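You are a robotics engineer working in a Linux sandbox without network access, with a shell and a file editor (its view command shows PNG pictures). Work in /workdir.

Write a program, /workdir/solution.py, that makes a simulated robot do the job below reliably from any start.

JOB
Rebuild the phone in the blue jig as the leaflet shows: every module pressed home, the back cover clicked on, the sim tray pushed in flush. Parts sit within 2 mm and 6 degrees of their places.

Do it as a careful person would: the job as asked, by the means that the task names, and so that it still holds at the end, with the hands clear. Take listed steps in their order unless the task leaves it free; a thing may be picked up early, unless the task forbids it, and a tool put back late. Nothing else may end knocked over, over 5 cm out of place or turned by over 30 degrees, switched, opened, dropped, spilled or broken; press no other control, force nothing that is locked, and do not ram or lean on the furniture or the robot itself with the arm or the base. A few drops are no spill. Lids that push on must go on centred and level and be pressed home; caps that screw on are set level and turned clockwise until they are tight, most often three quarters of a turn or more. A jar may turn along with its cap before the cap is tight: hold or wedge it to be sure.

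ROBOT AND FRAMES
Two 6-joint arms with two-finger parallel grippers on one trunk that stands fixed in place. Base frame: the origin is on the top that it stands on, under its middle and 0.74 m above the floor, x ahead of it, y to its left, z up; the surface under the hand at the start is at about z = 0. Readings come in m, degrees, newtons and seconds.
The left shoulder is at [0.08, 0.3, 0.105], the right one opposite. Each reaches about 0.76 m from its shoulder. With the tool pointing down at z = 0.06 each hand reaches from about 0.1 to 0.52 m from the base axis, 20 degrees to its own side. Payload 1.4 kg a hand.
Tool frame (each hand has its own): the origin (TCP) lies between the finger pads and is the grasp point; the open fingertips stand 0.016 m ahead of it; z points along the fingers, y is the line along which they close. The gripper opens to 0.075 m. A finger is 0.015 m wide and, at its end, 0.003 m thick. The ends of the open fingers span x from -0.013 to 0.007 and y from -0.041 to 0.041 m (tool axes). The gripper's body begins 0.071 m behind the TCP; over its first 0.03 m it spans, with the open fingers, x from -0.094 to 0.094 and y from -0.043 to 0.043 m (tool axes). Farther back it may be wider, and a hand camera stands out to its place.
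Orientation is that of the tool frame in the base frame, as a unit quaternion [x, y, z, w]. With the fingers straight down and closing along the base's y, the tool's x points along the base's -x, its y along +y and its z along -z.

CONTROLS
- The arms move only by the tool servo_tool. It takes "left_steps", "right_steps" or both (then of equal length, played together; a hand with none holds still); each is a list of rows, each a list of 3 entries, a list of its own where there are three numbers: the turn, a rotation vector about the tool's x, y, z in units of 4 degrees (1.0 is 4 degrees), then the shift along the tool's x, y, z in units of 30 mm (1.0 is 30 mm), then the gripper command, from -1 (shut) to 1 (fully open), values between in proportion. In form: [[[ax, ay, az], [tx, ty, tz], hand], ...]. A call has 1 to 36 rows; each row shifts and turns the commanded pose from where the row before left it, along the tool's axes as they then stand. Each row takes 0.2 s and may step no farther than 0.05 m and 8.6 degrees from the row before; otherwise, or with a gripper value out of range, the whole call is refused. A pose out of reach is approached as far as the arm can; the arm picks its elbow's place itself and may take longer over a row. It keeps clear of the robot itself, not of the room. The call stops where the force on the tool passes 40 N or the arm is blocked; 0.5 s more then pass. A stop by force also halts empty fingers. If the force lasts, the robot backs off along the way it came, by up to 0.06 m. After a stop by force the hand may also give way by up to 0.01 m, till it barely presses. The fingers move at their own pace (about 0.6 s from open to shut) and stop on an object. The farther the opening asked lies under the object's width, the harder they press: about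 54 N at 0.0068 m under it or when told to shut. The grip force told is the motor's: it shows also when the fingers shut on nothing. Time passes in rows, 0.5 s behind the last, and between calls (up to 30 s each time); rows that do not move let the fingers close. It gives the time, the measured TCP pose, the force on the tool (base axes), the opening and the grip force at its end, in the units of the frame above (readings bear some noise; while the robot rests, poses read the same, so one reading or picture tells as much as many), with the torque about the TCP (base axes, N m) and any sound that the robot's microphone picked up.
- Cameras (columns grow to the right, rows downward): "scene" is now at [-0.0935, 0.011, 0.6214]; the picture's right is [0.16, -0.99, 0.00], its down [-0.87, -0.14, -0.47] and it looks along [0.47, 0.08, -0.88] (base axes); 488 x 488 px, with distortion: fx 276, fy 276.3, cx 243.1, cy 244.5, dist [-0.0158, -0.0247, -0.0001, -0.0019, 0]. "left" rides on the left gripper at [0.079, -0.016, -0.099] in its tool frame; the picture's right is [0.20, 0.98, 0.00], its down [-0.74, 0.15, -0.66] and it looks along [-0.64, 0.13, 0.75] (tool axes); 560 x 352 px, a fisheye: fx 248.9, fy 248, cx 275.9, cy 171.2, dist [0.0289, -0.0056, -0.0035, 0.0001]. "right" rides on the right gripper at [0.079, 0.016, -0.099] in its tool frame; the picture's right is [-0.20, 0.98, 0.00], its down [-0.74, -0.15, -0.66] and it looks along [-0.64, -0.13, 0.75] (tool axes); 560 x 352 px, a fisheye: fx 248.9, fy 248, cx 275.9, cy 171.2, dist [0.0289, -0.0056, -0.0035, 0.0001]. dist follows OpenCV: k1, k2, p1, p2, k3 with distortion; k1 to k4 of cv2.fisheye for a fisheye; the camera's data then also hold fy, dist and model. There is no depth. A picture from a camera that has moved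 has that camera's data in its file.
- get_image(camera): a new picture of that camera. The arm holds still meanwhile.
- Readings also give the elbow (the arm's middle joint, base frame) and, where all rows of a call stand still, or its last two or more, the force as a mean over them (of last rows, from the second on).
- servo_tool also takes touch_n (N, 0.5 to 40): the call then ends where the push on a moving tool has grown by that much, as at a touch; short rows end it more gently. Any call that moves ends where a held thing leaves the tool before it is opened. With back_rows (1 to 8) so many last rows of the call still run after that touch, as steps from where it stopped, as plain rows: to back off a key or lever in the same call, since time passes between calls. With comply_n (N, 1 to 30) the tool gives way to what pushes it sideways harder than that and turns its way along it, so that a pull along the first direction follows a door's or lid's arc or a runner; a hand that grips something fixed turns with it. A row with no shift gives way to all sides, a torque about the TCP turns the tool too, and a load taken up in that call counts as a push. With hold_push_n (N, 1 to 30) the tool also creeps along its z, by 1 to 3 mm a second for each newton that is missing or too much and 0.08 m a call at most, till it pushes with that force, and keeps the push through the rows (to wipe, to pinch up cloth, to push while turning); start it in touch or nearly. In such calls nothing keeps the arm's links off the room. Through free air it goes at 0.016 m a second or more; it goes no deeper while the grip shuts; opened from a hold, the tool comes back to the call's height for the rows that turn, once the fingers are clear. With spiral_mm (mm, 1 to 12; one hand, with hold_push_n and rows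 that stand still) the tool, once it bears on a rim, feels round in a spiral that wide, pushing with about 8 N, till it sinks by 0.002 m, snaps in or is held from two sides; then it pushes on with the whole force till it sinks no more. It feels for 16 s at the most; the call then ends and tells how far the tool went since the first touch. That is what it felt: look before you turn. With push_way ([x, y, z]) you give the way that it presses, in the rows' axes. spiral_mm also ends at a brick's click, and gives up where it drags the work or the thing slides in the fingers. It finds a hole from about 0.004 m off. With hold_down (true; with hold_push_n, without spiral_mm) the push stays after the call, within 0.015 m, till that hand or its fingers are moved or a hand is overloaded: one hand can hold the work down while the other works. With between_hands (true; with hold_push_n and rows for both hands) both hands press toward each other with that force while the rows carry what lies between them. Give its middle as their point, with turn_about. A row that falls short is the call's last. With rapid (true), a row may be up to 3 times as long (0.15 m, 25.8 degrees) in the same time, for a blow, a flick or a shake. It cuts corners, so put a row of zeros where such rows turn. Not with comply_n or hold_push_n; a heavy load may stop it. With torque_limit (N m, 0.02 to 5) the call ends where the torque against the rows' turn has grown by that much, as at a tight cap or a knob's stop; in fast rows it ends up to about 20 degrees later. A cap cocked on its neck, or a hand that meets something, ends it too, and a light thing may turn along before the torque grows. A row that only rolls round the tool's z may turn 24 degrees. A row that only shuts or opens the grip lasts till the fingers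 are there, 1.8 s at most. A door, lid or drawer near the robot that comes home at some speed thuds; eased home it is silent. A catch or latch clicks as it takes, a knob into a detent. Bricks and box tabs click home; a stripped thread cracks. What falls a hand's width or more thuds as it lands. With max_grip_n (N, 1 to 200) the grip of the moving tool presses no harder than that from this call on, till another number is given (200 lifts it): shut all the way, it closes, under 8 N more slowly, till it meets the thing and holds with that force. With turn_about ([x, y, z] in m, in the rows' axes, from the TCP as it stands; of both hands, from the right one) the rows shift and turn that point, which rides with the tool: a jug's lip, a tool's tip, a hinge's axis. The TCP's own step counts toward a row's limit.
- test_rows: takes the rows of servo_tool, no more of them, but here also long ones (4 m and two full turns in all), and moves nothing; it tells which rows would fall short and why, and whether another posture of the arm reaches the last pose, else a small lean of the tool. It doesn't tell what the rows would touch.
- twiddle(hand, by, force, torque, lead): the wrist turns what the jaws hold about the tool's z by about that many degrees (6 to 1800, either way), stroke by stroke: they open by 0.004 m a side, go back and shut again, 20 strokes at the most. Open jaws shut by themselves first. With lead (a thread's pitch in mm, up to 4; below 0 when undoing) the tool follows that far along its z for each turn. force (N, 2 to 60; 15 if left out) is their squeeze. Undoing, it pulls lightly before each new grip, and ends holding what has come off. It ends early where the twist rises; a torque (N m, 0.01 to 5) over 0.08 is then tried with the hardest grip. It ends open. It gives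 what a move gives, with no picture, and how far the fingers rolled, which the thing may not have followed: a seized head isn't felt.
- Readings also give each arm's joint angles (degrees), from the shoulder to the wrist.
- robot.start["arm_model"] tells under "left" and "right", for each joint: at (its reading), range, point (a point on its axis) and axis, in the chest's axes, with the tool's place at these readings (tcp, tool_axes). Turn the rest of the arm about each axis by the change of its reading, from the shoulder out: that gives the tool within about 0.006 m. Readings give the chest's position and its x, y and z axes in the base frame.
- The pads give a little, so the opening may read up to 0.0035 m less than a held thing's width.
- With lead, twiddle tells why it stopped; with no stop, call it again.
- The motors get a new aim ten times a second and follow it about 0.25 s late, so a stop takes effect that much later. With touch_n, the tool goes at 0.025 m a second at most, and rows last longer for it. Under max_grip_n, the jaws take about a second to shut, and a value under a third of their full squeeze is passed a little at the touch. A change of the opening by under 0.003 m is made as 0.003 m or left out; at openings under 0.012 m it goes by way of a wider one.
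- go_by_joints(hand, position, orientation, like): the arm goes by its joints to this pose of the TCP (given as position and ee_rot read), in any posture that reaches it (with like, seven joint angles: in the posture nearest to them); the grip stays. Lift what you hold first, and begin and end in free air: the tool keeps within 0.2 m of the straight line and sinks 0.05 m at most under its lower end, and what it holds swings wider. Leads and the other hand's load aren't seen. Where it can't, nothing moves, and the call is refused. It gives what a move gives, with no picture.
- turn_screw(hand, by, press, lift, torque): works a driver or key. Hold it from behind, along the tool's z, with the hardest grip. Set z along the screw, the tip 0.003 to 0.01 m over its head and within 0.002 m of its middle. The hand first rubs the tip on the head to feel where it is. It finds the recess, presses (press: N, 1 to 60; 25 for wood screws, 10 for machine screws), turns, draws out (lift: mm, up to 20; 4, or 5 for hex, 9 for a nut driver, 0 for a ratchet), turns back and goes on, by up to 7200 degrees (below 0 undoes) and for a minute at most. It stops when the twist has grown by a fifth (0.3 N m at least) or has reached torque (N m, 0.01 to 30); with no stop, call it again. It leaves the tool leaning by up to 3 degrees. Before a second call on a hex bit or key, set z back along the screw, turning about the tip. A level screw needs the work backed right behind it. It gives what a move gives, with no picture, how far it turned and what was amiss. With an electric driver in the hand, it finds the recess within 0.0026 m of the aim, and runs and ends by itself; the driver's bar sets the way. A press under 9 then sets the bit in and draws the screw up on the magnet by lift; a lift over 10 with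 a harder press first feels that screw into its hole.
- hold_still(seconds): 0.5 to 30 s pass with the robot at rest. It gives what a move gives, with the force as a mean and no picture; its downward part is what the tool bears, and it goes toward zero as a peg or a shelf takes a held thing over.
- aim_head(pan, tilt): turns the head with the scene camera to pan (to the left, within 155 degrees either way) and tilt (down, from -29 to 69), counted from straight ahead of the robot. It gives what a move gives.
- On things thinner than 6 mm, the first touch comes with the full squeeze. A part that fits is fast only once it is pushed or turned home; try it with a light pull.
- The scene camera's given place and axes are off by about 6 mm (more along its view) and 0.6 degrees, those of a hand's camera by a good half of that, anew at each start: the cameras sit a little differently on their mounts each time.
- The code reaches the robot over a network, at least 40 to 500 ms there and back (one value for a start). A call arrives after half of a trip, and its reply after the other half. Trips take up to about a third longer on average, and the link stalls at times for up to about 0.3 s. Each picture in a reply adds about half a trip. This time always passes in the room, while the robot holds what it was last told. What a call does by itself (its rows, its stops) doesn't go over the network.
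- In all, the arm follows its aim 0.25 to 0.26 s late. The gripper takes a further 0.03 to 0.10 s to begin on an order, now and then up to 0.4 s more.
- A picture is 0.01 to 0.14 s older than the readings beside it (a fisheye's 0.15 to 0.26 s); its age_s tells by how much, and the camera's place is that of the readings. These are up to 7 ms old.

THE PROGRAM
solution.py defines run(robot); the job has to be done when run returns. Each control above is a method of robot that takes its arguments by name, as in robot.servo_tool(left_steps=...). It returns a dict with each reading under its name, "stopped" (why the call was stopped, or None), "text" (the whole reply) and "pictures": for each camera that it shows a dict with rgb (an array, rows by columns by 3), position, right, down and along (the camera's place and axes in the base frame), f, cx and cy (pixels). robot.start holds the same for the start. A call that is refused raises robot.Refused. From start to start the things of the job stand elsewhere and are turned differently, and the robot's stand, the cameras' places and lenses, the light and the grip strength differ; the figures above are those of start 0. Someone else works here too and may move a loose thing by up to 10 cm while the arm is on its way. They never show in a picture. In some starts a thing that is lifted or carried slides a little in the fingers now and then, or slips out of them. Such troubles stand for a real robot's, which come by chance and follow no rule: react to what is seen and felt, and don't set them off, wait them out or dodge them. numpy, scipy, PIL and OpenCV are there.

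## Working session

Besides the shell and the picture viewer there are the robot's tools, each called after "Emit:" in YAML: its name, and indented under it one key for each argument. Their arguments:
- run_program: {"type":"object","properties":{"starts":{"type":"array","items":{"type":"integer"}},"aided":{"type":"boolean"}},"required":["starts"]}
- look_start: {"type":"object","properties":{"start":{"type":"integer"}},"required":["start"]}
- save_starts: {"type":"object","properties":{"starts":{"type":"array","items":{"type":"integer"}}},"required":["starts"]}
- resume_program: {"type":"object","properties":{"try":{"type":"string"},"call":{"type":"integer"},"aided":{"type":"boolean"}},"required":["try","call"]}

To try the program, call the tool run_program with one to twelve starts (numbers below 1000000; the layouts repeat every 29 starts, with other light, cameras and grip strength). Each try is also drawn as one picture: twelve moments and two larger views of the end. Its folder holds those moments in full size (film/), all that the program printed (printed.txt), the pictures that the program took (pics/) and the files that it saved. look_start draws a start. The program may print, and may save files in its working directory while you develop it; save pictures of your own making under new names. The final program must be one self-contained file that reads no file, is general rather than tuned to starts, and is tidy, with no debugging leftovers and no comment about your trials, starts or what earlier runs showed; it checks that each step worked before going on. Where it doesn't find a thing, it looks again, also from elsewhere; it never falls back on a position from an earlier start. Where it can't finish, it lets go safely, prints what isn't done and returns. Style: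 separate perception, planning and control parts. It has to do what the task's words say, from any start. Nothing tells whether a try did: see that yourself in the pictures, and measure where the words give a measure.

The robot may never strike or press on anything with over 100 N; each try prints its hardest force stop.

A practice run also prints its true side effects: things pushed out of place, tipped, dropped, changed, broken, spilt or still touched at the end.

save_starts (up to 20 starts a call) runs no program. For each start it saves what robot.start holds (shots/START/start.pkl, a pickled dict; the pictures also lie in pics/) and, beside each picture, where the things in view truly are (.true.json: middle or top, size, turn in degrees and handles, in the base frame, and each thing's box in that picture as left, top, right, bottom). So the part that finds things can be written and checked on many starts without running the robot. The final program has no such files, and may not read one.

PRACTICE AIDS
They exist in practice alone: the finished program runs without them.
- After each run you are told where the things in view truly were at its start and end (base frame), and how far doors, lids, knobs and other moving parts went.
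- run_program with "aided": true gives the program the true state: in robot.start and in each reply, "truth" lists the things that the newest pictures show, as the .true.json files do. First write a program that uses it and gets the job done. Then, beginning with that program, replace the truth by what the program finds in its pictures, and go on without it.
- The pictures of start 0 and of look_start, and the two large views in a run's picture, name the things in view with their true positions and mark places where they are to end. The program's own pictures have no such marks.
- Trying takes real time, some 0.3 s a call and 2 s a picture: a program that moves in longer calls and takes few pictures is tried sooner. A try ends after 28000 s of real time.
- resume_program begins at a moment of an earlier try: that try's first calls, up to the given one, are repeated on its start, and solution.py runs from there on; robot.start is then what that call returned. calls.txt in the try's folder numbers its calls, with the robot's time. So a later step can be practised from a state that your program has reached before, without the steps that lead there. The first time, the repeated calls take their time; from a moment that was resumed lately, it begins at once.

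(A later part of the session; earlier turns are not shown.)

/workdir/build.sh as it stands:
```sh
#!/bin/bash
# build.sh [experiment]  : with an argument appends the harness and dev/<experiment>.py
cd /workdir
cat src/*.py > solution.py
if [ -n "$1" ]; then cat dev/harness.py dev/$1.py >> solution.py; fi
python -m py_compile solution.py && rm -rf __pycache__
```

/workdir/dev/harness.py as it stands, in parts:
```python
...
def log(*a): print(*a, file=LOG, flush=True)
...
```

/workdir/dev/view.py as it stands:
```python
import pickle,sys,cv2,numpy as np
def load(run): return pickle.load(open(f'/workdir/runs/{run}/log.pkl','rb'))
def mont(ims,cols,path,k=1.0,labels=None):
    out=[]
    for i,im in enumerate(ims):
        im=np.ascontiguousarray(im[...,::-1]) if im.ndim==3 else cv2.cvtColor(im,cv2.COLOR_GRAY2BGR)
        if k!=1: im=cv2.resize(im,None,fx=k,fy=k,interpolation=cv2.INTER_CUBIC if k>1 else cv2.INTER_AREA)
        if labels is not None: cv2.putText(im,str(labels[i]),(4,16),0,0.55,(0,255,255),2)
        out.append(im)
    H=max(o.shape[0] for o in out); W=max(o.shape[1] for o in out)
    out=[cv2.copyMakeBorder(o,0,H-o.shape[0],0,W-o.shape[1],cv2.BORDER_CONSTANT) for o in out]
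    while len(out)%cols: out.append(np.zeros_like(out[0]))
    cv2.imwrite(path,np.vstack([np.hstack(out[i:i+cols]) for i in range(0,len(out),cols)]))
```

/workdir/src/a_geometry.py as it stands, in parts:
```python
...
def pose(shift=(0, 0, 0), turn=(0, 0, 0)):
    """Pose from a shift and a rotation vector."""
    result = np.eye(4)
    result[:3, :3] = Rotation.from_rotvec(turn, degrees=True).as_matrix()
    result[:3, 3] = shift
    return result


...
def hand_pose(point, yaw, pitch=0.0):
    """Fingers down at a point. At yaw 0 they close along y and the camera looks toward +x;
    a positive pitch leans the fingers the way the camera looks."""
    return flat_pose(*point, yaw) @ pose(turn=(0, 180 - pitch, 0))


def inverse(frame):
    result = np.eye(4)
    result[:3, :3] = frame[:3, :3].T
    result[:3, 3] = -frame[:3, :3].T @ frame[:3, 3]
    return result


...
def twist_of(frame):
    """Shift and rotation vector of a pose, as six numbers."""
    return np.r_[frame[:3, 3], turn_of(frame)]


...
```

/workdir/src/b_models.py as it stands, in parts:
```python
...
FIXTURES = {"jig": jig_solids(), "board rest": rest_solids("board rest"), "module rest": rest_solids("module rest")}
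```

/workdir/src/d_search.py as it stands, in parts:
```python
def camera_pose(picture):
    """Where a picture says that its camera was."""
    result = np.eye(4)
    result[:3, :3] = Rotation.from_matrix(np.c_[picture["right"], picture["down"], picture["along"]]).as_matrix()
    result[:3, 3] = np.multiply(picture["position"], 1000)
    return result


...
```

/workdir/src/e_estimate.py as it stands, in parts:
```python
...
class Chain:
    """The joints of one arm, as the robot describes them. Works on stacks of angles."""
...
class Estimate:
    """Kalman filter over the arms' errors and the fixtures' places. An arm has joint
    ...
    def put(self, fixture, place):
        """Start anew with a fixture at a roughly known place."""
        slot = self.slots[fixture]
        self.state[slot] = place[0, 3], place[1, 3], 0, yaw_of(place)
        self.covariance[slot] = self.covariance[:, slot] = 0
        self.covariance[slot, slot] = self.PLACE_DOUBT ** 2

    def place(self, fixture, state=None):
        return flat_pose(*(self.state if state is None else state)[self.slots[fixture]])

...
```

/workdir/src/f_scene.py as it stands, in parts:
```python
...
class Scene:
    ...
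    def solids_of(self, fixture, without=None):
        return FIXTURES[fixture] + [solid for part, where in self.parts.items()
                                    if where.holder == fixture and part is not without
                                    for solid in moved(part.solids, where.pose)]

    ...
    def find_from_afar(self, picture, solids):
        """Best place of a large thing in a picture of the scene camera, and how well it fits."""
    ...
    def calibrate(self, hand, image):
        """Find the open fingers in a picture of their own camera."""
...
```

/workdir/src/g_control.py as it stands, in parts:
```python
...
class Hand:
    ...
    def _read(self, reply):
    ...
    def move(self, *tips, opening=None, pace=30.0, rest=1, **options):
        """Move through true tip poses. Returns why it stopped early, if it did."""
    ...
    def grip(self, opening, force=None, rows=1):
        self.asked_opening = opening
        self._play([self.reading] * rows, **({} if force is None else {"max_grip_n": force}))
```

```bash
cd /workdir && cat dev/core.py && cat > dev/t20.py <<'EOF'
import sys; sys.path.insert(0,'dev')
from core import *
import pickle
np.set_printoptions(suppress=True, linewidth=220, precision=2)
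d=pickle.load(open(sys.argv[1]+'/rec.pkl','rb'))
def rd(r,h):
    T=np.eye(4); T[:3,:3]=Rotation.from_quat(r[h+'_ee_rot']).as_matrix(); T[:3,3]=np.array(r[h+'_position'])*1000; return T
last={h:rd(d['start'],h) for h in('left','right')}; cmd=dict(last); prev_err={h:np.zeros(3) for h in last}
for i,(n,k,r) in enumerate(d['rec']):
    if n=='get_image':
        h=k['camera']; 
        if h!='scene':
            c=camera_pose(r['pictures'][h]); 
            if h+'m' not in last: last[h+'m']=inverse(camera_pose(d['start']['pictures'][h]))@rd(d['start'],h)
            T=c@last[h+'m']; print('      pic drift',(T-last[h])[:3,3])
        continue
    for h in ('left','right'):
        if h+'_steps' not in k: continue
        D=np.eye(4)
        for row in k[h+'_steps']: D=D@pose(np.array(row[1])*30,np.array(row[0])*4)
        T=rd(r,h); g=last[h]@D; cmd[h]=cmd[h]@D
        print(i+1,h[0],len(k[h+'_steps']),'asked',(g-last[h])[:3,3],'err vs measured-based',(T-g)[:3,3],'vs accumulated',(T-cmd[h])[:3,3],'F',r[h+'_force'],'STOP' if r['stopped'] else '')
        last[h]=T
EOF
OMP_NUM_THREADS=1 python dev/t20.py runs/006_start1 | head -130
```

```text
import sys,os,glob,time
sys.path.insert(0,'/workdir/dev')
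from view import *
import numpy as np
np.set_printoptions(suppress=True,linewidth=200,precision=2)
for f in sorted(glob.glob('/workdir/src/*.py')): exec(compile(open(f).read(),f,'exec'))
def campose(pic):
    T=np.eye(4); R=np.c_[pic['right'],pic['down'],pic['along']]
    T[:3,:3]=Rotation.from_matrix(R).as_matrix(); T[:3,3]=np.array(pic['position'])*1000
    return T
def ortho(lens,img,T,xr,yr,z,k=8):
    # T: cam<-body ; picture with +X up and +Y left
    X,Y=np.meshgrid(np.arange(xr[1],xr[0],-1/k),np.arange(yr[1],yr[0],-1/k),indexing='ij')
    uv=lens.project(carry(T,np.stack([X,Y,np.full_like(X,z)],-1))).astype(np.float32)
    return cv2.remap(img,uv[...,0],uv[...,1],cv2.INTER_CUBIC)
def grid(im,xr,yr,k,step=10,alpha=0.35):
    im=np.ascontiguousarray(np.clip(im,0,255).astype(np.uint8)); o=im.copy()
    for x in range(int(np.ceil(xr[0]/step))*step,int(xr[1])+1,step):
        r=int(round((xr[1]-x)*k)); cv2.line(o,(0,r),(im.shape[1],r),(255,255,0),1); cv2.putText(im,str(x),(2,r-2),0,0.45,(255,0,0),1)
    for y in range(int(np.ceil(yr[0]/step))*step,int(yr[1])+1,step):
        c=int(round((yr[1]-y)*k)); cv2.line(o,(c,0),(c,im.shape[0]),(255,255,0),1); cv2.putText(im,str(y),(c+2,im.shape[0]-4),0,0.45,(255,0,0),1)
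    return cv2.addWeighted(im,1-alpha,o,alpha,0)
1 r 6 asked [-51.45 104.59 -42.2 ] err vs measured-based [ 0.25 -0.99 -0.5 ] vs accumulated [ 0.25 -0.99 -0.5 ] F [1.9, 0.7, 0.3] 
      pic drift [ 0.08 -0.28 -0.38]
3 r 11 asked [ -5.7   -0.01 -25.96] err vs measured-based [ 0.7   1.11 -0.24] vs accumulated [ 0.9   0.11 -0.73] F [0.4, 0.3, 0.0] 
      pic drift [ 1.18 -0.67 -0.04]
5 r 16 asked [ 22.02 -20.38   0.43] err vs measured-based [-0.22  0.58 -0.43] vs accumulated [ 0.66  0.68 -1.17] F [1.3, 1.0, -0.1] 
      pic drift [-0.    0.04 -0.14]
7 r 7 asked [-11.8   44.21 -24.12] err vs measured-based [-0.9  -1.31  2.12] vs accumulated [-0.64 -0.75  0.92] F [0.4, -0.3, -0.1] 
      pic drift [ 0.31 -0.69 -0.13]
9 r 2 asked [ -1.3    0.85 -12.17] err vs measured-based [ 1.1  -0.35  0.07] vs accumulated [ 0.45 -1.1   0.99] F [4.0, 1.8, 1.8] 
      pic drift [-0.16 -0.21 -0.34]
11 r 2 asked [-1.04 -0.05  0.03] err vs measured-based [ 0.74  0.05 -0.43] vs accumulated [ 1.19 -1.05  0.56] F [1.6, -0.4, 0.6] 
      pic drift [ 0.01 -0.22  0.05]
13 r 14 asked [-0.97 -0.11 -8.6 ] err vs measured-based [0.77 0.11 8.7 ] vs accumulated [ 1.94 -0.93  9.27] F [1.3, -0.1, 0.0] STOP
      pic drift [ 0.08 -0.27  0.01]
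15 r 2 asked [-0.31 -0.45 15.22] err vs measured-based [-1.49 -0.15 -2.02] vs accumulated [ 0.51 -1.07  7.25] F [0.5, 0.8, 0.0] 
16 r 5 asked [-40.01 -82.34   8.04] err vs measured-based [1.81 2.44 0.56] vs accumulated [1.95 1.61 8.39] F [1.0, 1.2, -1.1] 
      pic drift [ 0.23 -0.42 -0.17]
18 r 3 asked [ -2.32  -2.7  -11.28] err vs measured-based [-1.08 -0.4   1.58] vs accumulated [0.86 1.2  9.97] F [0.4, 0.6, 0.1] 
      pic drift [ 0.47  0.04 -0.07]
20 r 2 asked [ 1.14  0.06 -1.62] err vs measured-based [-0.84 -0.06  0.12] vs accumulated [ 0.02  1.15 10.09] F [-0.5, 0.5, 0.1] 
      pic drift [ 0.31 -0.31 -0.1 ]
22 r 2 asked [0.88 0.32 0.01] err vs measured-based [ 1.02 -0.02 -0.51] vs accumulated [1.05 1.13 9.58] F [0.8, 0.5, 0.5] 
      pic drift [ 0.08 -0.64 -0.37]
24 r 5 asked [0. 0. 0.] err vs measured-based [-0.1 -0.2  0. ] vs accumulated [0.95 0.93 9.58] F [-0.5, 0.6, 0.3] 
25 r 1 asked [0. 0. 0.] err vs measured-based [ 0.  -0.1  0. ] vs accumulated [0.95 0.83 9.58] F [0.4, -0.3, 0.3] 
26 r 2 asked [-0.84  0.43 -1.11] err vs measured-based [ 0.14 -0.53 -0.09] vs accumulated [1.08 0.31 9.5 ] F [0.2, 1.0, 0.8] 
      pic drift [ 0.22 -0.2   0.32]
28 r 2 asked [-0.28  0.71 -0.05] err vs measured-based [ 0.28 -0.71  0.05] vs accumulated [ 1.36 -0.4   9.55] F [-0.2, -0.1, 0.8] 
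      pic drift [ 0.22 -0.2   0.31]
30 r 5 asked [0. 0. 0.] err vs measured-based [0.  0.  0.3] vs accumulated [ 1.36 -0.4   9.85] F [0.4, 0.1, 1.6] 
31 r 1 asked [0. 0. 0.] err vs measured-based [0.  0.1 0. ] vs accumulated [ 1.36 -0.3   9.85] F [-0.2, -0.6, 1.1] 
32 r 2 asked [-0.29  0.69 -1.44] err vs measured-based [-0.31  0.31 -0.96] vs accumulated [1.05 0.01 8.89] F [-2.4, -1.2, -1.3] 
      pic drift [ 0.34 -0.51 -0.27]
34 r 2 asked [0.13 0.28 1.22] err vs measured-based [-0.53 -0.48 -1.02] vs accumulated [ 0.52 -0.47  7.87] F [-0.1, 0.2, 0.0] 
      pic drift [ 0.01 -0.37 -0.23]
36 r 5 asked [0. 0. 0.] err vs measured-based [0.2 0.3 0.7] vs accumulated [ 0.72 -0.17  8.57] F [-1.1, -0.1, -0.3] 
37 r 1 asked [0. 0. 0.] err vs measured-based [ 0.1 -0.1 -0.1] vs accumulated [ 0.82 -0.27  8.47] F [0.3, 0.0, 0.1] 
38 r 2 asked [ 0.27  0.18 -1.18] err vs measured-based [-0.57 -0.38  0.28] vs accumulated [ 0.25 -0.65  8.76] F [-0.8, -0.8, 0.1] 
      pic drift [ 0.01 -0.52  0.06]
40 r 2 asked [ 0.48  0.36 -0.23] err vs measured-based [-0.28  0.04  0.33] vs accumulated [-0.03 -0.61  9.09] F [-0.7, -1.1, -0.5] 
      pic drift [ 0.1  -0.6   0.01]
42 r 5 asked [0. 0. 0.] err vs measured-based [0.1 0.  0. ] vs accumulated [ 0.07 -0.61  9.09] F [0.4, -0.6, 1.0] 
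43 r 1 asked [0. 0. 0.] err vs measured-based [ 0.2 -0.1  0. ] vs accumulated [ 0.27 -0.71  9.09] F [-0.7, -0.5, 0.3] 
44 r 2 asked [ 0.35  0.04 17.03] err vs measured-based [ 0.05 -0.04 -1.73] vs accumulated [ 0.36 -0.77  7.35] F [0.2, -0.3, -0.6] 
45 r 2 asked [-16.41  -4.81  -0.21] err vs measured-based [1.11 1.21 1.11] vs accumulated [1.44 0.51 8.62] F [0.8, 0.3, 0.8] 
      pic drift [-0.08 -0.74 -0.03]
47 r 3 asked [ -1.18  -1.37 -13.89] err vs measured-based [-0.52  0.57  2.49] vs accumulated [ 0.84  1.08 11.12] F [0.2, -0.3, 0.5] 
      pic drift [ 0.18 -0.69 -0.27]
49 r 2 asked [ 0.74 -0.91 -2.44] err vs measured-based [-1.44 -0.19 -1.66] vs accumulated [-0.58  0.9   9.46] F [-1.7, -0.1, 0.3] 
      pic drift [ 0.24 -0.54  0.04]
51 r 2 asked [1.16 0.28 1.69] err vs measured-based [ 0.44 -0.28 -1.09] vs accumulated [-0.13  0.62  8.37] F [0.2, 0.0, -0.3] 
      pic drift [ 0.17 -0.32 -0.11]
53 r 5 asked [0. 0. 0.] err vs measured-based [0.5 0.2 1.1] vs accumulated [0.37 0.82 9.47] F [0.7, 0.2, -0.1] 
54 r 1 asked [0. 0. 0.] err vs measured-based [-0.1  0.1  0.1] vs accumulated [0.27 0.92 9.57] F [-0.5, -0.4, -0.3] 
55 r 2 asked [-0.44 -0.25 14.5 ] err vs measured-based [-0.76  0.05 -2.2 ] vs accumulated [-0.46  0.98  7.37] F [1.4, -1.3, 1.1] 
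56 r 14 asked [107.67  77.85  -2.82] err vs measured-based [ 1.13 -1.65  2.32] vs accumulated [ 0.44 -0.39  8.99] F [-1.3, -1.0, 0.0] 
      pic drift [ 1.76 -0.57 -0.63]
58 r 3 asked [ -1.44   1.86 -14.6 ] err vs measured-based [ 0.74 -0.76  0.1 ] vs accumulated [ 1.28 -1.11  9.08] F [2.7, 1.9, 0.1] 
      pic drift [ 1.35  0.67 -0.36]
60 r 5 asked [0. 0. 0.] err vs measured-based [-0.4  1.4  0.1] vs accumulated [0.88 0.29 9.18] F [1.3, 0.4, 1.2] 
61 r 1 asked [0. 0. 0.] err vs measured-based [-0.3 -0.4 -0.9] vs accumulated [ 0.58 -0.11  8.28] F [0.9, 0.4, 0.8] 
62 r 2 asked [ 0.28 -1.26 -1.25] err vs measured-based [-0.38  1.16  0.25] vs accumulated [0.2  1.04 8.54] F [0.5, 0.3, 0.3] 
      pic drift [ 1.77 -0.04 -0.27]
64 r 2 asked [ 0.5  -1.15 -0.09] err vs measured-based [-0.7  -0.25 -1.31] vs accumulated [-0.5   0.79  7.23] F [-1.8, -0.9, -1.1] 
      pic drift [ 1.86  0.26 -0.33]
66 r 5 asked [0. 0. 0.] err vs measured-based [ 0.8  0.1 -0.3] vs accumulated [0.3  0.89 6.93] F [1.5, -0.2, 0.0] 
67 r 1 asked [0. 0. 0.] err vs measured-based [-0.9 -0.6  0.3] vs accumulated [-0.6   0.29  7.23] F [-0.2, -0.6, -0.8] 
68 r 2 asked [ 1.16  0.41 17.63] err vs measured-based [ 0.44  0.09 -1.33] vs accumulated [-0.04  0.44  5.89] F [0.6, -0.1, 0.7] 
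69 r 3 asked [-9.37 31.71 -0.18] err vs measured-based [ 0.27 -0.81  2.48] vs accumulated [ 0.24 -0.37  8.43] F [-1.1, -1.1, -0.2] 
      pic drift [ 1.81 -0.29 -0.16]
71 r 3 asked [ -0.97   1.51 -14.8 ] err vs measured-based [0.27 0.29 1.3 ] vs accumulated [ 0.53 -0.04  9.73] F [-4.5, -3.3, -1.2] 
      pic drift [ 1.55 -0.75 -0.84]
73 r 2 asked [ 0.16  0.34 -0.9 ] err vs measured-based [ 0.14 -0.44 -0.8 ] vs accumulated [ 0.67 -0.48  8.93] F [-1.0, -1.1, -0.6] 
      pic drift [ 1.55 -0.37 -0.3 ]
75 r 2 asked [-0.43 -0.17  0.58] err vs measured-based [ 0.43  0.17 -1.88] vs accumulated [ 1.1  -0.3   7.05] F [1.6, -0.2, -0.3] 
      pic drift [ 1.45 -0.34 -0.1 ]
77 r 5 asked [0. 0. 0.] err vs measured-based [-0.1 -0.2  0.3] vs accumulated [ 1.   -0.5   7.35] F [0.2, 0.1, -0.3] 
78 r 1 asked [0. 0. 0.] err vs measured-based [-0.4  0.1  0.2] vs accumulated [ 0.6  -0.4   7.55] F [-1.0, -1.0, 0.2] 
79 r 2 asked [ 0.46 -0.1  15.61] err vs measured-based [-0.16  0.2  -1.31] vs accumulated [ 0.51 -0.13  6.25] F [-1.2, 0.3, 0.1] 
80 r 14 asked [-99.81 -45.15   5.61] err vs measured-based [0.31 1.05 0.79] vs accumulated [0.79 1.07 7.72] F [-1.1, 0.0, -1.8] 
      pic drift [ 0.24 -0.23 -0.24]
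82 r 2 asked [ -0.64  -1.36 -11.63] err vs measured-based [-0.26 -0.54  1.33] vs accumulated [0.49 0.5  9.06] F [1.7, 1.2, 0.3] 
      pic drift [ 0.25 -0.37 -0.05]
84 r 2 asked [ 0.6   0.64 -1.29] err vs measured-based [-0.7  -0.54 -0.61] vs accumulated [-0.21 -0.03  8.45] F [-0.3, -0.5, -0.2] 
      pic drift [ 0.14 -0.29  0.07]
86 r 14 asked [ 0.35  0.63 -8.4 ] err vs measured-based [-0.25 -0.53  8.4 ] vs accumulated [-0.48 -0.54 16.85] F [-0.8, 0.8, -0.7] STOP
      pic drift [ 0.08 -0.29 -0.01]
88 r 2 asked [ 0.62  0.51 15.46] err vs measured-based [-0.12 -0.81 -2.26] vs accumulated [-0.5  -1.41 14.59] F [-3.2, -2.5, -1.7] 
89 r 7 asked [ -57.7  -139.07   73.42] err vs measured-based [ 1.3   0.77 -0.82] vs accumulated [ 0.24  0.33 15.18] F [0.3, -0.5, -0.7] 
90 l 4 asked [-42.48 -40.97 -40.7 ] err vs measured-based [ 0.98  0.27 -1.8 ] vs accumulated [ 0.98  0.27 -1.8 ] F [2.3, -0.6, 0.6] 
      pic drift [-0.52 -0.15  0.14]
92 l 11 asked [-12.6  -14.28 -25.98] err vs measured-based [-0.4   0.78  0.58] vs accumulated [ 0.48  0.96 -1.12] F [1.0, -0.7, 0.4] 
      pic drift [-1.14 -1.28  0.77]
94 l 16 asked [20.73 29.8   1.04] err vs measured-based [-1.13 -2.    0.46] vs accumulated [-0.75 -0.97 -0.77] F [-3.9, 1.3, -0.7] 
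      pic drift [0.07 1.52 0.36]
96 l 7 asked [ -1.51  17.69 -16.6 ] err vs measured-based [1.41 3.11 2.1 ] vs accumulated [0.67 2.18 1.37] F [3.4, 0.1, 0.1] 
      pic drift [-0.57 -1.08  0.34]
98 l 3 asked [ -0.64  -2.77 -11.11] err vs measured-based [-0.06 -0.83  0.51] vs accumulated [0.68 1.36 1.87] F [0.2, 0.5, 0.7] 
      pic drift [-0.18 -0.31  0.34]
100 l 2 asked [-0.31  0.02 -0.68] err vs measured-based [-0.19 -1.02 -1.12] vs accumulated [0.5  0.33 0.74] F [-0.2, -0.4, 0.4] 
      pic drift [-0.3  -0.2   0.41]
102 l 2 asked [0.36 1.11 1.18] err vs measured-based [-1.26 -0.21 -0.98] vs accumulated [-0.77  0.12 -0.24] F [-0.5, -0.5, -0.4] 
      pic drift [-0.01 -0.23  0.52]
104 l 5 asked [0. 0. 0.] err vs measured-based [0.1 0.  0.1] vs accumulated [-0.67  0.12 -0.14] F [0.7, 0.3, -0.4] 
105 l 1 asked [0. 0. 0.] err vs measured-based [ 0.  -0.1  0. ] vs accumulated [-0.67  0.02 -0.14] F [-0.6, 0.5, 0.1] 
106 l 2 asked [ 0.85  1.25 -0.42] err vs measured-based [ 0.65 -0.15 -0.08] vs accumulated [-0.03 -0.13 -0.22] F [0.8, -0.2, 0.4] 
      pic drift [-0.33  0.07  0.4 ]
108 l 2 asked [-0.36  0.65  0.2 ] err vs measured-based [ 0.36 -0.55 -0.2 ] vs accumulated [ 0.33 -0.68 -0.43] F [0.5, -0.5, 0.4] 
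      pic drift [-0.44  0.09  0.39]
110 l 5 asked [0. 0. 0.] err vs measured-based [-0.1  0.1  0. ] vs accumulated [ 0.23 -0.58 -0.43] F [0.5, -0.2, -0.7] 
111 l 1 asked [0. 0. 0.] err vs measured-based [0. 0. 0.] vs accumulated [ 0.23 -0.58 -0.43] F [0.0, -0.3, -0.6] 
112 l 2 asked [-0.26  0.53 -1.59] err vs measured-based [-0.84 -0.43  0.29] vs accumulated [-0.61 -1.01 -0.14] F [1.1, 0.9, 0.0] 
      pic drift [-0.21 -0.27  0.37]
114 l 2 asked [ 0.69  0.44 -0.34] err vs measured-based [ 0.01  0.16 -0.66] vs accumulated [-0.6  -0.85 -0.8 ] F [-0.2, -0.1, 0.3] 
      pic drift [ 0.24 -0.22  0.15]
116 l 5 asked [0. 0. 0.] err vs measured-based [0.2 0.1 0.5] vs accumulated [-0.4  -0.75 -0.3 ] F [-0.5, -0.3, -0.1] 
117 l 1 asked [0. 0. 0.] err vs measured-based [0.  0.1 0. ] vs accumulated [-0.4  -0.65 -0.3 ] F [0.3, -0.4, -0.4] 
118 l 2 asked [-0.23 -0.4  14.33] err vs measured-based [-0.17  1.4  -3.33] vs accumulated [-0.58  0.7  -3.62] F [-0.1, -0.2, -0.8] 
119 l 4 asked [-72.6  -11.02   1.55] err vs measured-based [-0.1  -0.08  2.85] vs accumulated [-0.66  0.53 -0.4 ] F [1.8, -0.4, -0.5] 
      pic drift [-0.21  0.14  0.41]
121 l 4 asked [  0.34  -0.57 -16.67] err vs measured-based [0.26 0.47 1.97] vs accumulated [-0.49  0.94  1.57] F [-0.8, 0.3, -0.1] 
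      pic drift [-0.1  -0.05  0.2 ]
123 l 2 asked [-0.45 -0.35 -1.99] err vs measured-based [ 0.75 -0.15 -0.21] vs accumulated [0.27 0.8  1.36] F [-0.2, 0.5, 0.6] 
      pic drift [-0.16 -0.19  0.51]
125 l 2 asked [-0.5   0.39  0.22] err vs measured-based [-0.5  -0.39 -1.02] vs accumulated [-0.22  0.41  0.34] F [-0.3, -0.3, -0.6] 
      pic drift [-0.29  0.06  0.39]
127 l 5 asked [0. 0. 0.] err vs measured-based [-0.4  0.5  0.1] vs accumulated [-0.62  0.91  0.44] F [-0.8, 0.3, -0.5] 
128 l 1 asked [0. 0. 0.] err vs measured-based [ 0.7 -0.1 -0.2] vs accumulated [0.08 0.81 0.24] F [0.6, -0.2, 0.0] 
129 l 2 asked [-0.08 -0.03 -1.07] err vs measured-based [-0.12 -0.17  0.97] vs accumulated [-0.03  0.64  1.21] F [0.6, 0.5, -0.1] 
      pic drift [-0.23  0.06  0.37]Exception ignored on flushing sys.stdout:
BrokenPipeError: [Errno 32] Broken pipe
```

```bash
cd /workdir && cat > dev/exp2.py <<'EOF'
def main(robot):
    chains = {h: Chain(robot.start['arm_model'][h], robot.start['chest position']) for h in ('left', 'right')}
    E = Estimate(chains); S = Scene(robot, E); H = {h: Hand(robot, h, E) for h in chains}
    for n in FIXTURES:
        p, m = S.find_from_afar(robot.start['pictures']['scene'], S.solids_of(n)); E.put(n, p); log(n, twist_of(p), m)
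    for h in H.values(): log(h.side, S.calibrate(h, robot.start['pictures'][h.side]['rgb'].astype(np.float32)), inverse(h.mount)[:3, 3])
    def look(h, f):
        a, b = S.look(h, f); log('look', f, 'match %.2f' % a.match, 'tip', twist_of(inverse(E.place(f)) @ h.tip)[:3])
    h = H['right']
    for pt, yaw in (((0, 0, 70), 0), ((0, 20, 55), 60), ((0, 29, 45), 0)):
        h.move(E.place('jig') @ hand_pose(pt, yaw), rest=4); look(h, 'jig')
    h.grip(0, 10, 4)
    R = h.reading[:3, :3].copy(); total = np.zeros(3)
    def rows(d, n=1, rest=0, **k):
        nonlocal total
        total = total + d
        t = (R.T @ np.array(d, float) / n / 30).tolist()
        h._read(robot.servo_tool(right_steps=[[[0, 0, 0], t, -1]] * n + [[[0, 0, 0], [0, 0, 0], -1]] * rest, **k))
        return h.reading[:3, 3] - p0 - total
    p0 = h.reading[:3, 3].copy()
    for d, n in (((0, 0, 12), 1), ((0, 0, -12), 1), ((0, 0, 12), 6), ((0, 0, -12), 6), ((10, 0, 0), 1), ((-10, 0, 0), 1), ((0, 10, 0), 1), ((0, -10, 0), 1),
                 ((1, 0, 0), 1), ((-1, 0, 0), 1), ((0, 1, 0), 1), ((0, -1, 0), 1), ((0, 0, 1), 1), ((0, 0, -1), 1), ((.5, .5, 0), 1), ((-.5, -.5, 0), 1)):
        log('STEP', d, n, rows(d, n), *[rows((0, 0, 0)) for _ in range(4)])
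    look(h, 'jig')
    z = lambda: (inverse(E.place('jig')) @ h.tip)[:3, 3]
    rows((0, 0, 32 - z()[2]), 4, 4); look(h, 'jig')
    for i in range(12):
        e = rows((0, 0, -1), 1, 3); log('DOWN', i, e, 'tip', z(), h.force, h.reply['stopped'])
        if i in (5, 11): look(h, 'jig')
    for i in range(3): log('STAY', rows((0, 0, 0), 1, 4), z(), h.force)
    for i in range(4): log('UP', rows((0, 0, 3), 2, 3), z(), h.force)
    look(h, 'jig')
    for f in (10, 25):
        log('PUSH', f, rows((0, 0, 0), 1, 14, hold_push_n=f), z(), h.force, h.reply['text']); look(h, 'jig')
        for i in range(2): log('STAY', rows((0, 0, 0), 1, 4), z(), h.force)
        log('UP', rows((0, 0, 4), 2, 5), z(), h.force)
    log('TOUCH', rows((0, 0, -15), 15, 0, touch_n=12), z(), h.force, h.reply['text']); look(h, 'jig')
    for i in range(2): log('STAY', rows((0, 0, 0), 1, 4), z(), h.force)
    rows((0, 0, 30), 2, 5)
EOF
./build.sh exp2
```

```text
(no output)
```

Emit:
run_program:
  starts: [1]
  aided: true

```text
start 1: the program crashed; ended at 0 s after 0 calls; force stops 0; side effects: none; picture: runs/007_start1/film.png
truly, at the start (base frame, m): earpiece middle [0.404, 0.253, 0.017], turned -88.0 degrees; vibration motor middle [0.353, -0.192, 0.017], turned -74.0 degrees; phone battery middle [0.288, -0.184, 0.017], turned -74.0 degrees; loaded sim tray middle [0.347, 0.225, 0.015], turned -88.0 degrees; main board middle [0.299, 0.282, 0.016], turned -88.0 degrees; shield plate middle [0.29, 0.224, 0.015], turned -88.0 degrees; radio shield middle [0.406, 0.215, 0.015], turned -88.0 degrees; large camera middle [0.361, 0.29, 0.018], turned -88.0 degrees; small camera middle [0.403, 0.291, 0.018], turned -88.0 degrees; port board middle [0.307, -0.247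, 0.016], turned -74.0 degrees; loudspeaker middle [0.364, -0.231, 0.017], turned -74.0 degrees; link strip middle [0.395, -0.174, 0.017], turned -74.0 degrees; back cover middle [0.416, 0.036, 0.004], turned -89.0 degrees; board rest middle [0.344, 0.253, 0.008], turned -88.0 degrees; thumb nut middle [0.418, 0.39, 0.015], turned 90.0 degrees; beeper middle [0.362, 0.394, 0.014], turned -90.0 degrees
truly, at the end (base frame, m): earpiece middle [0.404, 0.253, 0.017], turned -88.0 degrees; vibration motor middle [0.353, -0.192, 0.017], turned -74.0 degrees; phone battery middle [0.288, -0.184, 0.017], turned -74.0 degrees; loaded sim tray middle [0.347, 0.225, 0.015], turned -88.0 degrees; main board middle [0.299, 0.282, 0.016], turned -88.0 degrees; shield plate middle [0.29, 0.224, 0.015], turned -88.0 degrees; radio shield middle [0.406, 0.215, 0.015], turned -88.0 degrees; large camera middle [0.361, 0.29, 0.018], turned -88.0 degrees; small camera middle [0.403, 0.291, 0.018], turned -88.0 degrees; port board middle [0.307, -0.247, 0.016], turned -74.0 degrees; loudspeaker middle [0.364, -0.231, 0.017], turned -74.0 degrees; link strip middle [0.395, -0.174, 0.017], turned -74.0 degrees; back cover middle [0.416, 0.036, 0.004], turned -89.0 degrees; board rest middle [0.344, 0.253, 0.008], turned -88.0 degrees; thumb nut middle [0.418, 0.39, 0.015], turned 90.0 degrees; beeper middle [0.362, 0.394, 0.014], turned -90.0 degrees
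Traceback (most recent call last):
KeyError: 'run'
```

```bash
cd /workdir && head -4 dev/exp1.py >> dev/harness.py && sed -i 1,4d dev/exp1.py && tail -5 dev/harness.py && ./build.sh exp2
```

```text
        if name in t['name']: return np.array(t['centre']) * 1000, (t['yaw'] + 270) % 360 - 180, t['tilt'], np.array(t['foot_top_z']) * 1000
def run(robot):
    robot = Spy(robot)
    try: main(robot)
    finally: robot.save()
```

Emit:
run_program:
  starts: [1]
  aided: true

```text
start 1: the program ran to its end; ended at 171 s after 127 calls; force stops 0; side effects: phone frame is still touched; picture: runs/008_start1/film.png
truly, at the start (base frame, m): earpiece middle [0.404, 0.253, 0.017], turned -88.0 degrees; vibration motor middle [0.353, -0.192, 0.017], turned -74.0 degrees; phone battery middle [0.288, -0.184, 0.017], turned -74.0 degrees; loaded sim tray middle [0.347, 0.225, 0.015], turned -88.0 degrees; main board middle [0.299, 0.282, 0.016], turned -88.0 degrees; shield plate middle [0.29, 0.224, 0.015], turned -88.0 degrees; radio shield middle [0.406, 0.215, 0.015], turned -88.0 degrees; large camera middle [0.361, 0.29, 0.018], turned -88.0 degrees; small camera middle [0.403, 0.291, 0.018], turned -88.0 degrees; port board middle [0.307, -0.247, 0.016], turned -74.0 degrees; loudspeaker middle [0.364, -0.231, 0.017], turned -74.0 degrees; link strip middle [0.395, -0.174, 0.017], turned -74.0 degrees; back cover middle [0.416, 0.036, 0.004], turned -89.0 degrees; board rest middle [0.344, 0.253, 0.008], turned -88.0 degrees; thumb nut middle [0.418, 0.39, 0.015], turned 90.0 degrees; beeper middle [0.362, 0.394, 0.014], turned -90.0 degrees
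truly, at the end (base frame, m): earpiece middle [0.404, 0.253, 0.017], turned -88.0 degrees; vibration motor middle [0.353, -0.192, 0.017], turned -74.0 degrees; phone battery middle [0.288, -0.184, 0.017], turned -74.0 degrees; loaded sim tray middle [0.347, 0.225, 0.015], turned -88.0 degrees; main board middle [0.299, 0.282, 0.016], turned -88.0 degrees; shield plate middle [0.29, 0.224, 0.015], turned -88.0 degrees; radio shield middle [0.406, 0.215, 0.015], turned -88.0 degrees; large camera middle [0.361, 0.29, 0.018], turned -88.0 degrees; small camera middle [0.403, 0.291, 0.018], turned -88.0 degrees; port board middle [0.307, -0.247, 0.016], turned -74.0 degrees; loudspeaker middle [0.364, -0.231, 0.017], turned -74.0 degrees; link strip middle [0.395, -0.174, 0.017], turned -74.0 degrees; back cover middle [0.416, 0.036, 0.004], turned -89.0 degrees; open phone frame middle [0.318, 0.02, 0.026], turned -90.0 degrees; thumb nut middle [0.418, 0.39, 0.015], turned 90.0 degrees; board rest middle [0.344, 0.253, 0.008], turned -88.0 degrees
```

```bash
cd /workdir && grep -vE "^   #" runs/008_start1/log.txt | cut -c1-260; ls runs/008_start1
```

```text
jig [329.34  22.32   0.     0.     0.    -0.6 ] 0.8947451710700989
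board rest [357.12 256.16   0.     0.     0.     1.41] 0.9082404971122742
module rest [ 348.21 -192.29    0.      0.      0.     15.61] 0.8704336285591125
left True [  81.1   -13.46 -118.17]
right True [  82.07   17.43 -121.8 ]
look jig match 0.92 tip [ 5.1  15.82 71.11]
look jig match 0.90 tip [ 1.6  16.45 58.96]
look jig match 0.92 tip [-2.55 30.11 43.67]
STEP (0, 0, 12) 1 [-0.7 -0.9 -9.4] [-0.9 -0.8 -9.5] [-0.9 -0.8 -9.5] [-0.9 -0.8 -9.4] [-0.9 -0.8 -9.4]
STEP (0, 0, -12) 1 [-1.3 -1.5 -8.7] [-1.6 -1.8 -8.7] [-1.6 -1.8 -8.7] [-1.6 -1.7 -8.7] [-1.6 -1.7 -8.6]
STEP (0, 0, 12) 6 [-1.  -1.2 -7.8] [-0.9 -1.1 -7.7] [-1.9 -0.3 -7.3] [-1.1 -1.  -7.6] [-1.1 -1.  -7.6]
STEP (0, 0, -12) 6 [-0.4 -0.4 -5.2] [-0.4 -0.4 -5.2] [-0.4 -0.4 -5.2] [-0.4 -0.4 -5.2] [-0.4 -0.5 -5.2]
STEP (10, 0, 0) 1 [-1.9 -0.4 -5.1] [-1.7 -0.3 -5.3] [-1.7 -0.3 -5.3] [-1.7 -0.3 -5.3] [-1.7 -0.3 -5.3]
STEP (-10, 0, 0) 1 [ 0.1 -1.7 -9.8] [-0.2 -2.  -9.8] [-0.2 -2.  -9.8] [-0.2 -2.  -9.8] [-0.2 -2.  -9.7]
STEP (0, 10, 0) 1 [ 0.2 -1.3 -4. ] [ 0.3 -1.5 -4.2] [ 0.3 -1.5 -4.2] [ 0.3 -1.5 -4.3] [ 0.2 -1.5 -4.3]
STEP (0, -10, 0) 1 [ -1.7  -0.3 -10.2] [ -1.9  -0.4 -10.4] [ -1.9  -0.4 -10.3] [ -1.9  -0.4 -10.3] [ -1.8  -0.4 -10.3]
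STEP (1, 0, 0) 1 [-1.9 -1.1 -9.6] [-1.6 -0.8 -9.1] [-1.6 -0.8 -9.1] [-1.6 -0.8 -9.1] [-1.5 -0.6 -9.2]
STEP (-1, 0, 0) 1 [-0.8 -0.3 -8.7] [-0.9 -0.4 -8.8] [-0.9 -0.4 -8.7] [-0.8 -0.4 -8.7] [-0.9 -0.4 -8.7]
STEP (0, 1, 0) 1 [-0.8 -1.4 -8.7] [-0.8 -1.4 -8.7] [-0.8 -1.5 -8.4] [-0.8 -1.5 -8.4] [-0.8 -1.5 -8.4]
STEP (0, -1, 0) 1 [-0.8 -0.5 -8.4] [-0.8 -0.5 -8.4] [-0.8 -0.5 -8.3] [-0.8 -0.5 -8.3] [-0.8 -0.5 -8.3]
STEP (0, 0, 1) 1 [-0.8 -0.5 -9.3] [-0.8 -0.5 -9.3] [-0.8 -0.5 -9.3] [-0.8 -0.5 -9.2] [-0.8 -0.5 -9.2]
STEP (0, 0, -1) 1 [-0.8 -1.3 -8.3] [-1.1 -1.1 -8.5] [-1.1 -1.1 -8.4] [-1.  -1.1 -8.4] [-1.  -1.1 -8.4]
STEP (0.5, 0.5, 0) 1 [-1.6 -0.8 -6.5] [-0.9 -0.9 -6.3] [-0.9 -0.9 -6.3] [-0.9 -0.9 -6.3] [-0.9 -0.9 -6.3]
STEP (-0.5, -0.5, 0) 1 [-0.4 -0.4 -6.3] [-0.4 -0.4 -6.3] [-0.3 -0.4 -6.3] [-0.3 -0.4 -6.3] [-0.3 -0.4 -6.3]
look jig match 0.92 tip [-2.16 29.72 37.44]
look jig match 0.92 tip [-1.98 29.53 32.02]
DOWN 0 [-0.7  -0.3  -5.76] tip [-2.38 29.74 31.71] [ 0.8 -0.3  0.5] None
DOWN 1 [-0.9  -0.2  -5.86] tip [-2.57 29.84 30.61] [0.3 0.7 1.7] None
DOWN 2 [-0.5  -0.5  -4.96] tip [-2.14 29.55 30.56] [1.1 2.1 2.8] None
DOWN 3 [-0.8  -0.3  -3.96] tip [-2.45 29.76 30.55] [1.4 2.2 1.4] None
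DOWN 4 [-0.8  -0.3  -3.06] tip [-2.45 29.76 30.45] [1.8 1.7 1.8] None
DOWN 5 [-0.9  -0.3  -2.06] tip [-2.51 29.81 30.52] [3.  2.1 3.7] None
look jig match 0.92 tip [-2.44 29.68 30.55]
DOWN 6 [-0.6  -0.6  -1.16] tip [-2.14 29.38 30.48] [3.3 3.1 3.6] None
DOWN 7 [-1.1  -0.3  -0.26] tip [-2.65 29.69 30.37] [2.7 3.4 4. ] None
DOWN 8 [-1.1  -0.3   0.74] tip [-2.65 29.69 30.37] [3.1 2.8 4. ] None
DOWN 9 [-1.   -0.4   1.64] tip [-2.47 29.68 30.4 ] [1.5 1.2 4.3] None
DOWN 10 [-1.   -0.4   2.64] tip [-2.47 29.68 30.4 ] [1.7 1.2 3.5] None
DOWN 11 [-1.   -0.3   3.64] tip [-2.47 29.78 30.39] [0.6 0.1 4.5] None
look jig match 0.92 tip [-2.24 29.68 30.51]
STAY [-1.   -0.3   3.64] [-2.24 29.68 30.51] [0.9 1.  4.4]
STAY [-1.   -0.3   3.64] [-2.24 29.68 30.51] [ 0.  -0.1  3.9]
STAY [-1.   -0.3   3.64] [-2.24 29.68 30.51] [1.1 0.6 4.3]
UP [-1.   -0.3   0.64] [-2.24 29.68 30.51] [-0.1  0.7  3. ]
UP [-1.   -0.2  -2.16] [-2.28 29.74 30.63] [ 0.3 -0.7  1.6]
UP [-0.8   0.1  -4.66] [-2.15 30.   31.06] [-1.9 -1.8  0.2]
UP [-0.5   0.3  -4.86] [-1.91 30.28 33.9 ] [-1.5 -1.8  0. ]
look jig match 0.92 tip [-1.82 30.21 33.94]
PUSH 10 [-1.9  -0.1  -9.46] [-2.85 30.05 29.95] [3.1 2.  9.6] clock: 143.9
left_position: [0.3984, 0.2971, 0.1266]
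left_ee_rot: [-0.001, 1.0, -0.001, -0.01]
left_force: [0.7, -0.2, 0.1]
left_mean force: [0.1, 0.05, 0.02]
left_torque: [0.02, 0.01, 0.01]
left_opening: 0.075
left_grip_force: 0.1
left_joint angles: [0.4, 26.0, 0.0, 72.4, 82.7, 89.9, 0.4]
left_elbow: [0.1961, 0.2988, 0.342]
right_position: [0.3219, 0.0362, 0.0465]
right_ee_rot: [-0.028, 0.999, -0.014, -0.019]
right_force: [3.1, 2.0, 9.6]
right_mean force: [4.12, 3.9, 8.29]
right_torque: [-0.03, -0.04, 0.02]
right_opening: 0.0004
right_grip_force: 0.1
right_joint angles: [47.7, 47.7, 0.0, 55.5, 79.5, 89.5, 44.5]
right_elbow: [0.2049, -0.1409, 0.2829]
right joints allow a turn about the tool's z of: [70.0, -170.0]
chest position: [0.0002, -0.0001, 0.105]
chest axes: [[1.0, 0.0, 0.0001], [0.0, 1.0, 0.0], [-0.0001, 0.0, 1.0]]
head pan, tilt: [4.9, 54.4]
look jig match 0.92 tip [-2.83 29.94 30.08]
STAY [-1.9  -0.1  -9.46] [-2.83 29.94 30.08] [3.3 2.1 8.8]
STAY [-1.9  -0.1  -9.46] [-2.83 29.94 30.08] [2.6 1.9 9.6]
UP [ -1.7   -0.1  -13.36] [-2.63 29.96 30.18] [2.1 0.3 6.7]
PUSH 25 [ -2.9   -0.3  -15.76] [-3.49 30.34 29.35] [ 1.  -1.7 23. ] clock: 154.1
left_position: [0.3984, 0.2971, 0.1266]
left_ee_rot: [-0.001, 1.0, -0.001, -0.01]
left_force: [0.2, -0.4, -0.1]
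left_mean force: [0.02, 0.1, 0.09]
left_torque: [0.0, 0.05, -0.01]
left_opening: 0.075
left_grip_force: 0.0
left_joint angles: [0.4, 26.0, 0.0, 72.4, 82.7, 89.9, 0.4]
left_elbow: [0.1961, 0.2988, 0.342]
right_position: [0.3209, 0.036, 0.0442]
right_ee_rot: [-0.027, 0.999, 0.012, -0.012]
right_force: [1.0, -1.7, 23.0]
right_mean force: [2.13, -0.34, 19.29]
right_torque: [0.04, -0.05, -0.01]
right_opening: 0.0004
right_grip_force: 0.1
right_joint angles: [47.3, 44.0, 0.0, 62.4, 73.6, 88.1, 44.2]
right_elbow: [0.198, -0.1511, 0.2951]
right joints allow a turn about the tool's z of: [70.0, -170.0]
chest position: [0.0002, -0.0001, 0.105]
chest axes: [[1.0, 0.0, 0.0002], [0.0, 1.0, 0.0], [-0.0002, 0.0, 1.0]]
head pan, tilt: [4.9, 54.4]
look jig match 0.92 tip [-2.1  29.9  30.49]
STAY [ -2.9   -0.2  -15.76] [-2.14 29.97 30.43] [ 1.9 -1.2 22. ]
STAY [ -2.9   -0.2  -15.76] [-2.14 29.97 30.43] [ 1.3 -1.4 22.6]
UP [ -2.8   -0.2  -19.66] [-2.02 30.   30.6 ] [ 0.3 -2.5 21.2]
TOUCH [-2.9  -0.1  -5.16] [-2.11 30.12 30.26] [-0.7 -3.8 26.8] clock: 164.4
left_position: [0.3984, 0.2972, 0.1266]
left_ee_rot: [-0.001, 1.0, -0.001, -0.01]
left_force: [-0.1, 0.3, 0.2]
left_torque: [0.0, -0.01, 0.0]
left_opening: 0.075
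left_grip_force: 0.1
left_joint angles: [0.4, 26.0, 0.0, 72.4, 82.7, 89.9, 0.4]
left_elbow: [0.1961, 0.2988, 0.342]
right_position: [0.3209, 0.0362, 0.0438]
right_ee_rot: [-0.027, 0.999, 0.016, -0.014]
right_force: [-0.7, -3.8, 26.8]
right_torque: [0.06, -0.11, -0.05]
right_opening: 0.0006
right_grip_force: 1.5
right_joint angles: [47.1, 43.8, 0.0, 62.8, 73.2, 87.5, 44.0]
right_elbow: [0.198, -0.1511, 0.2951]
right joints allow a turn about the tool's z of: [70.0, -170.0]
chest position: [0.0002, -0.0001, 0.105]
chest axes: [[1.0, 0.0, 0.0003], [0.0, 1.0, 0.0], [-0.0003, 0.0, 1.0]]
head pan, tilt: [4.9, 54.4]
look jig match 0.91 tip [-2.04 29.92 30.47]
STAY [-2.9  -0.1  -5.16] [-2.06 29.89 30.41] [ 0.  -4.3 25.6]
STAY [-2.9  -0.1  -5.16] [-2.02 29.9  30.49] [-1.2 -3.1 26.7]
calls.txt
film
film.png
log.txt
pics
printed.txt
rec.pkl
solution.py
```

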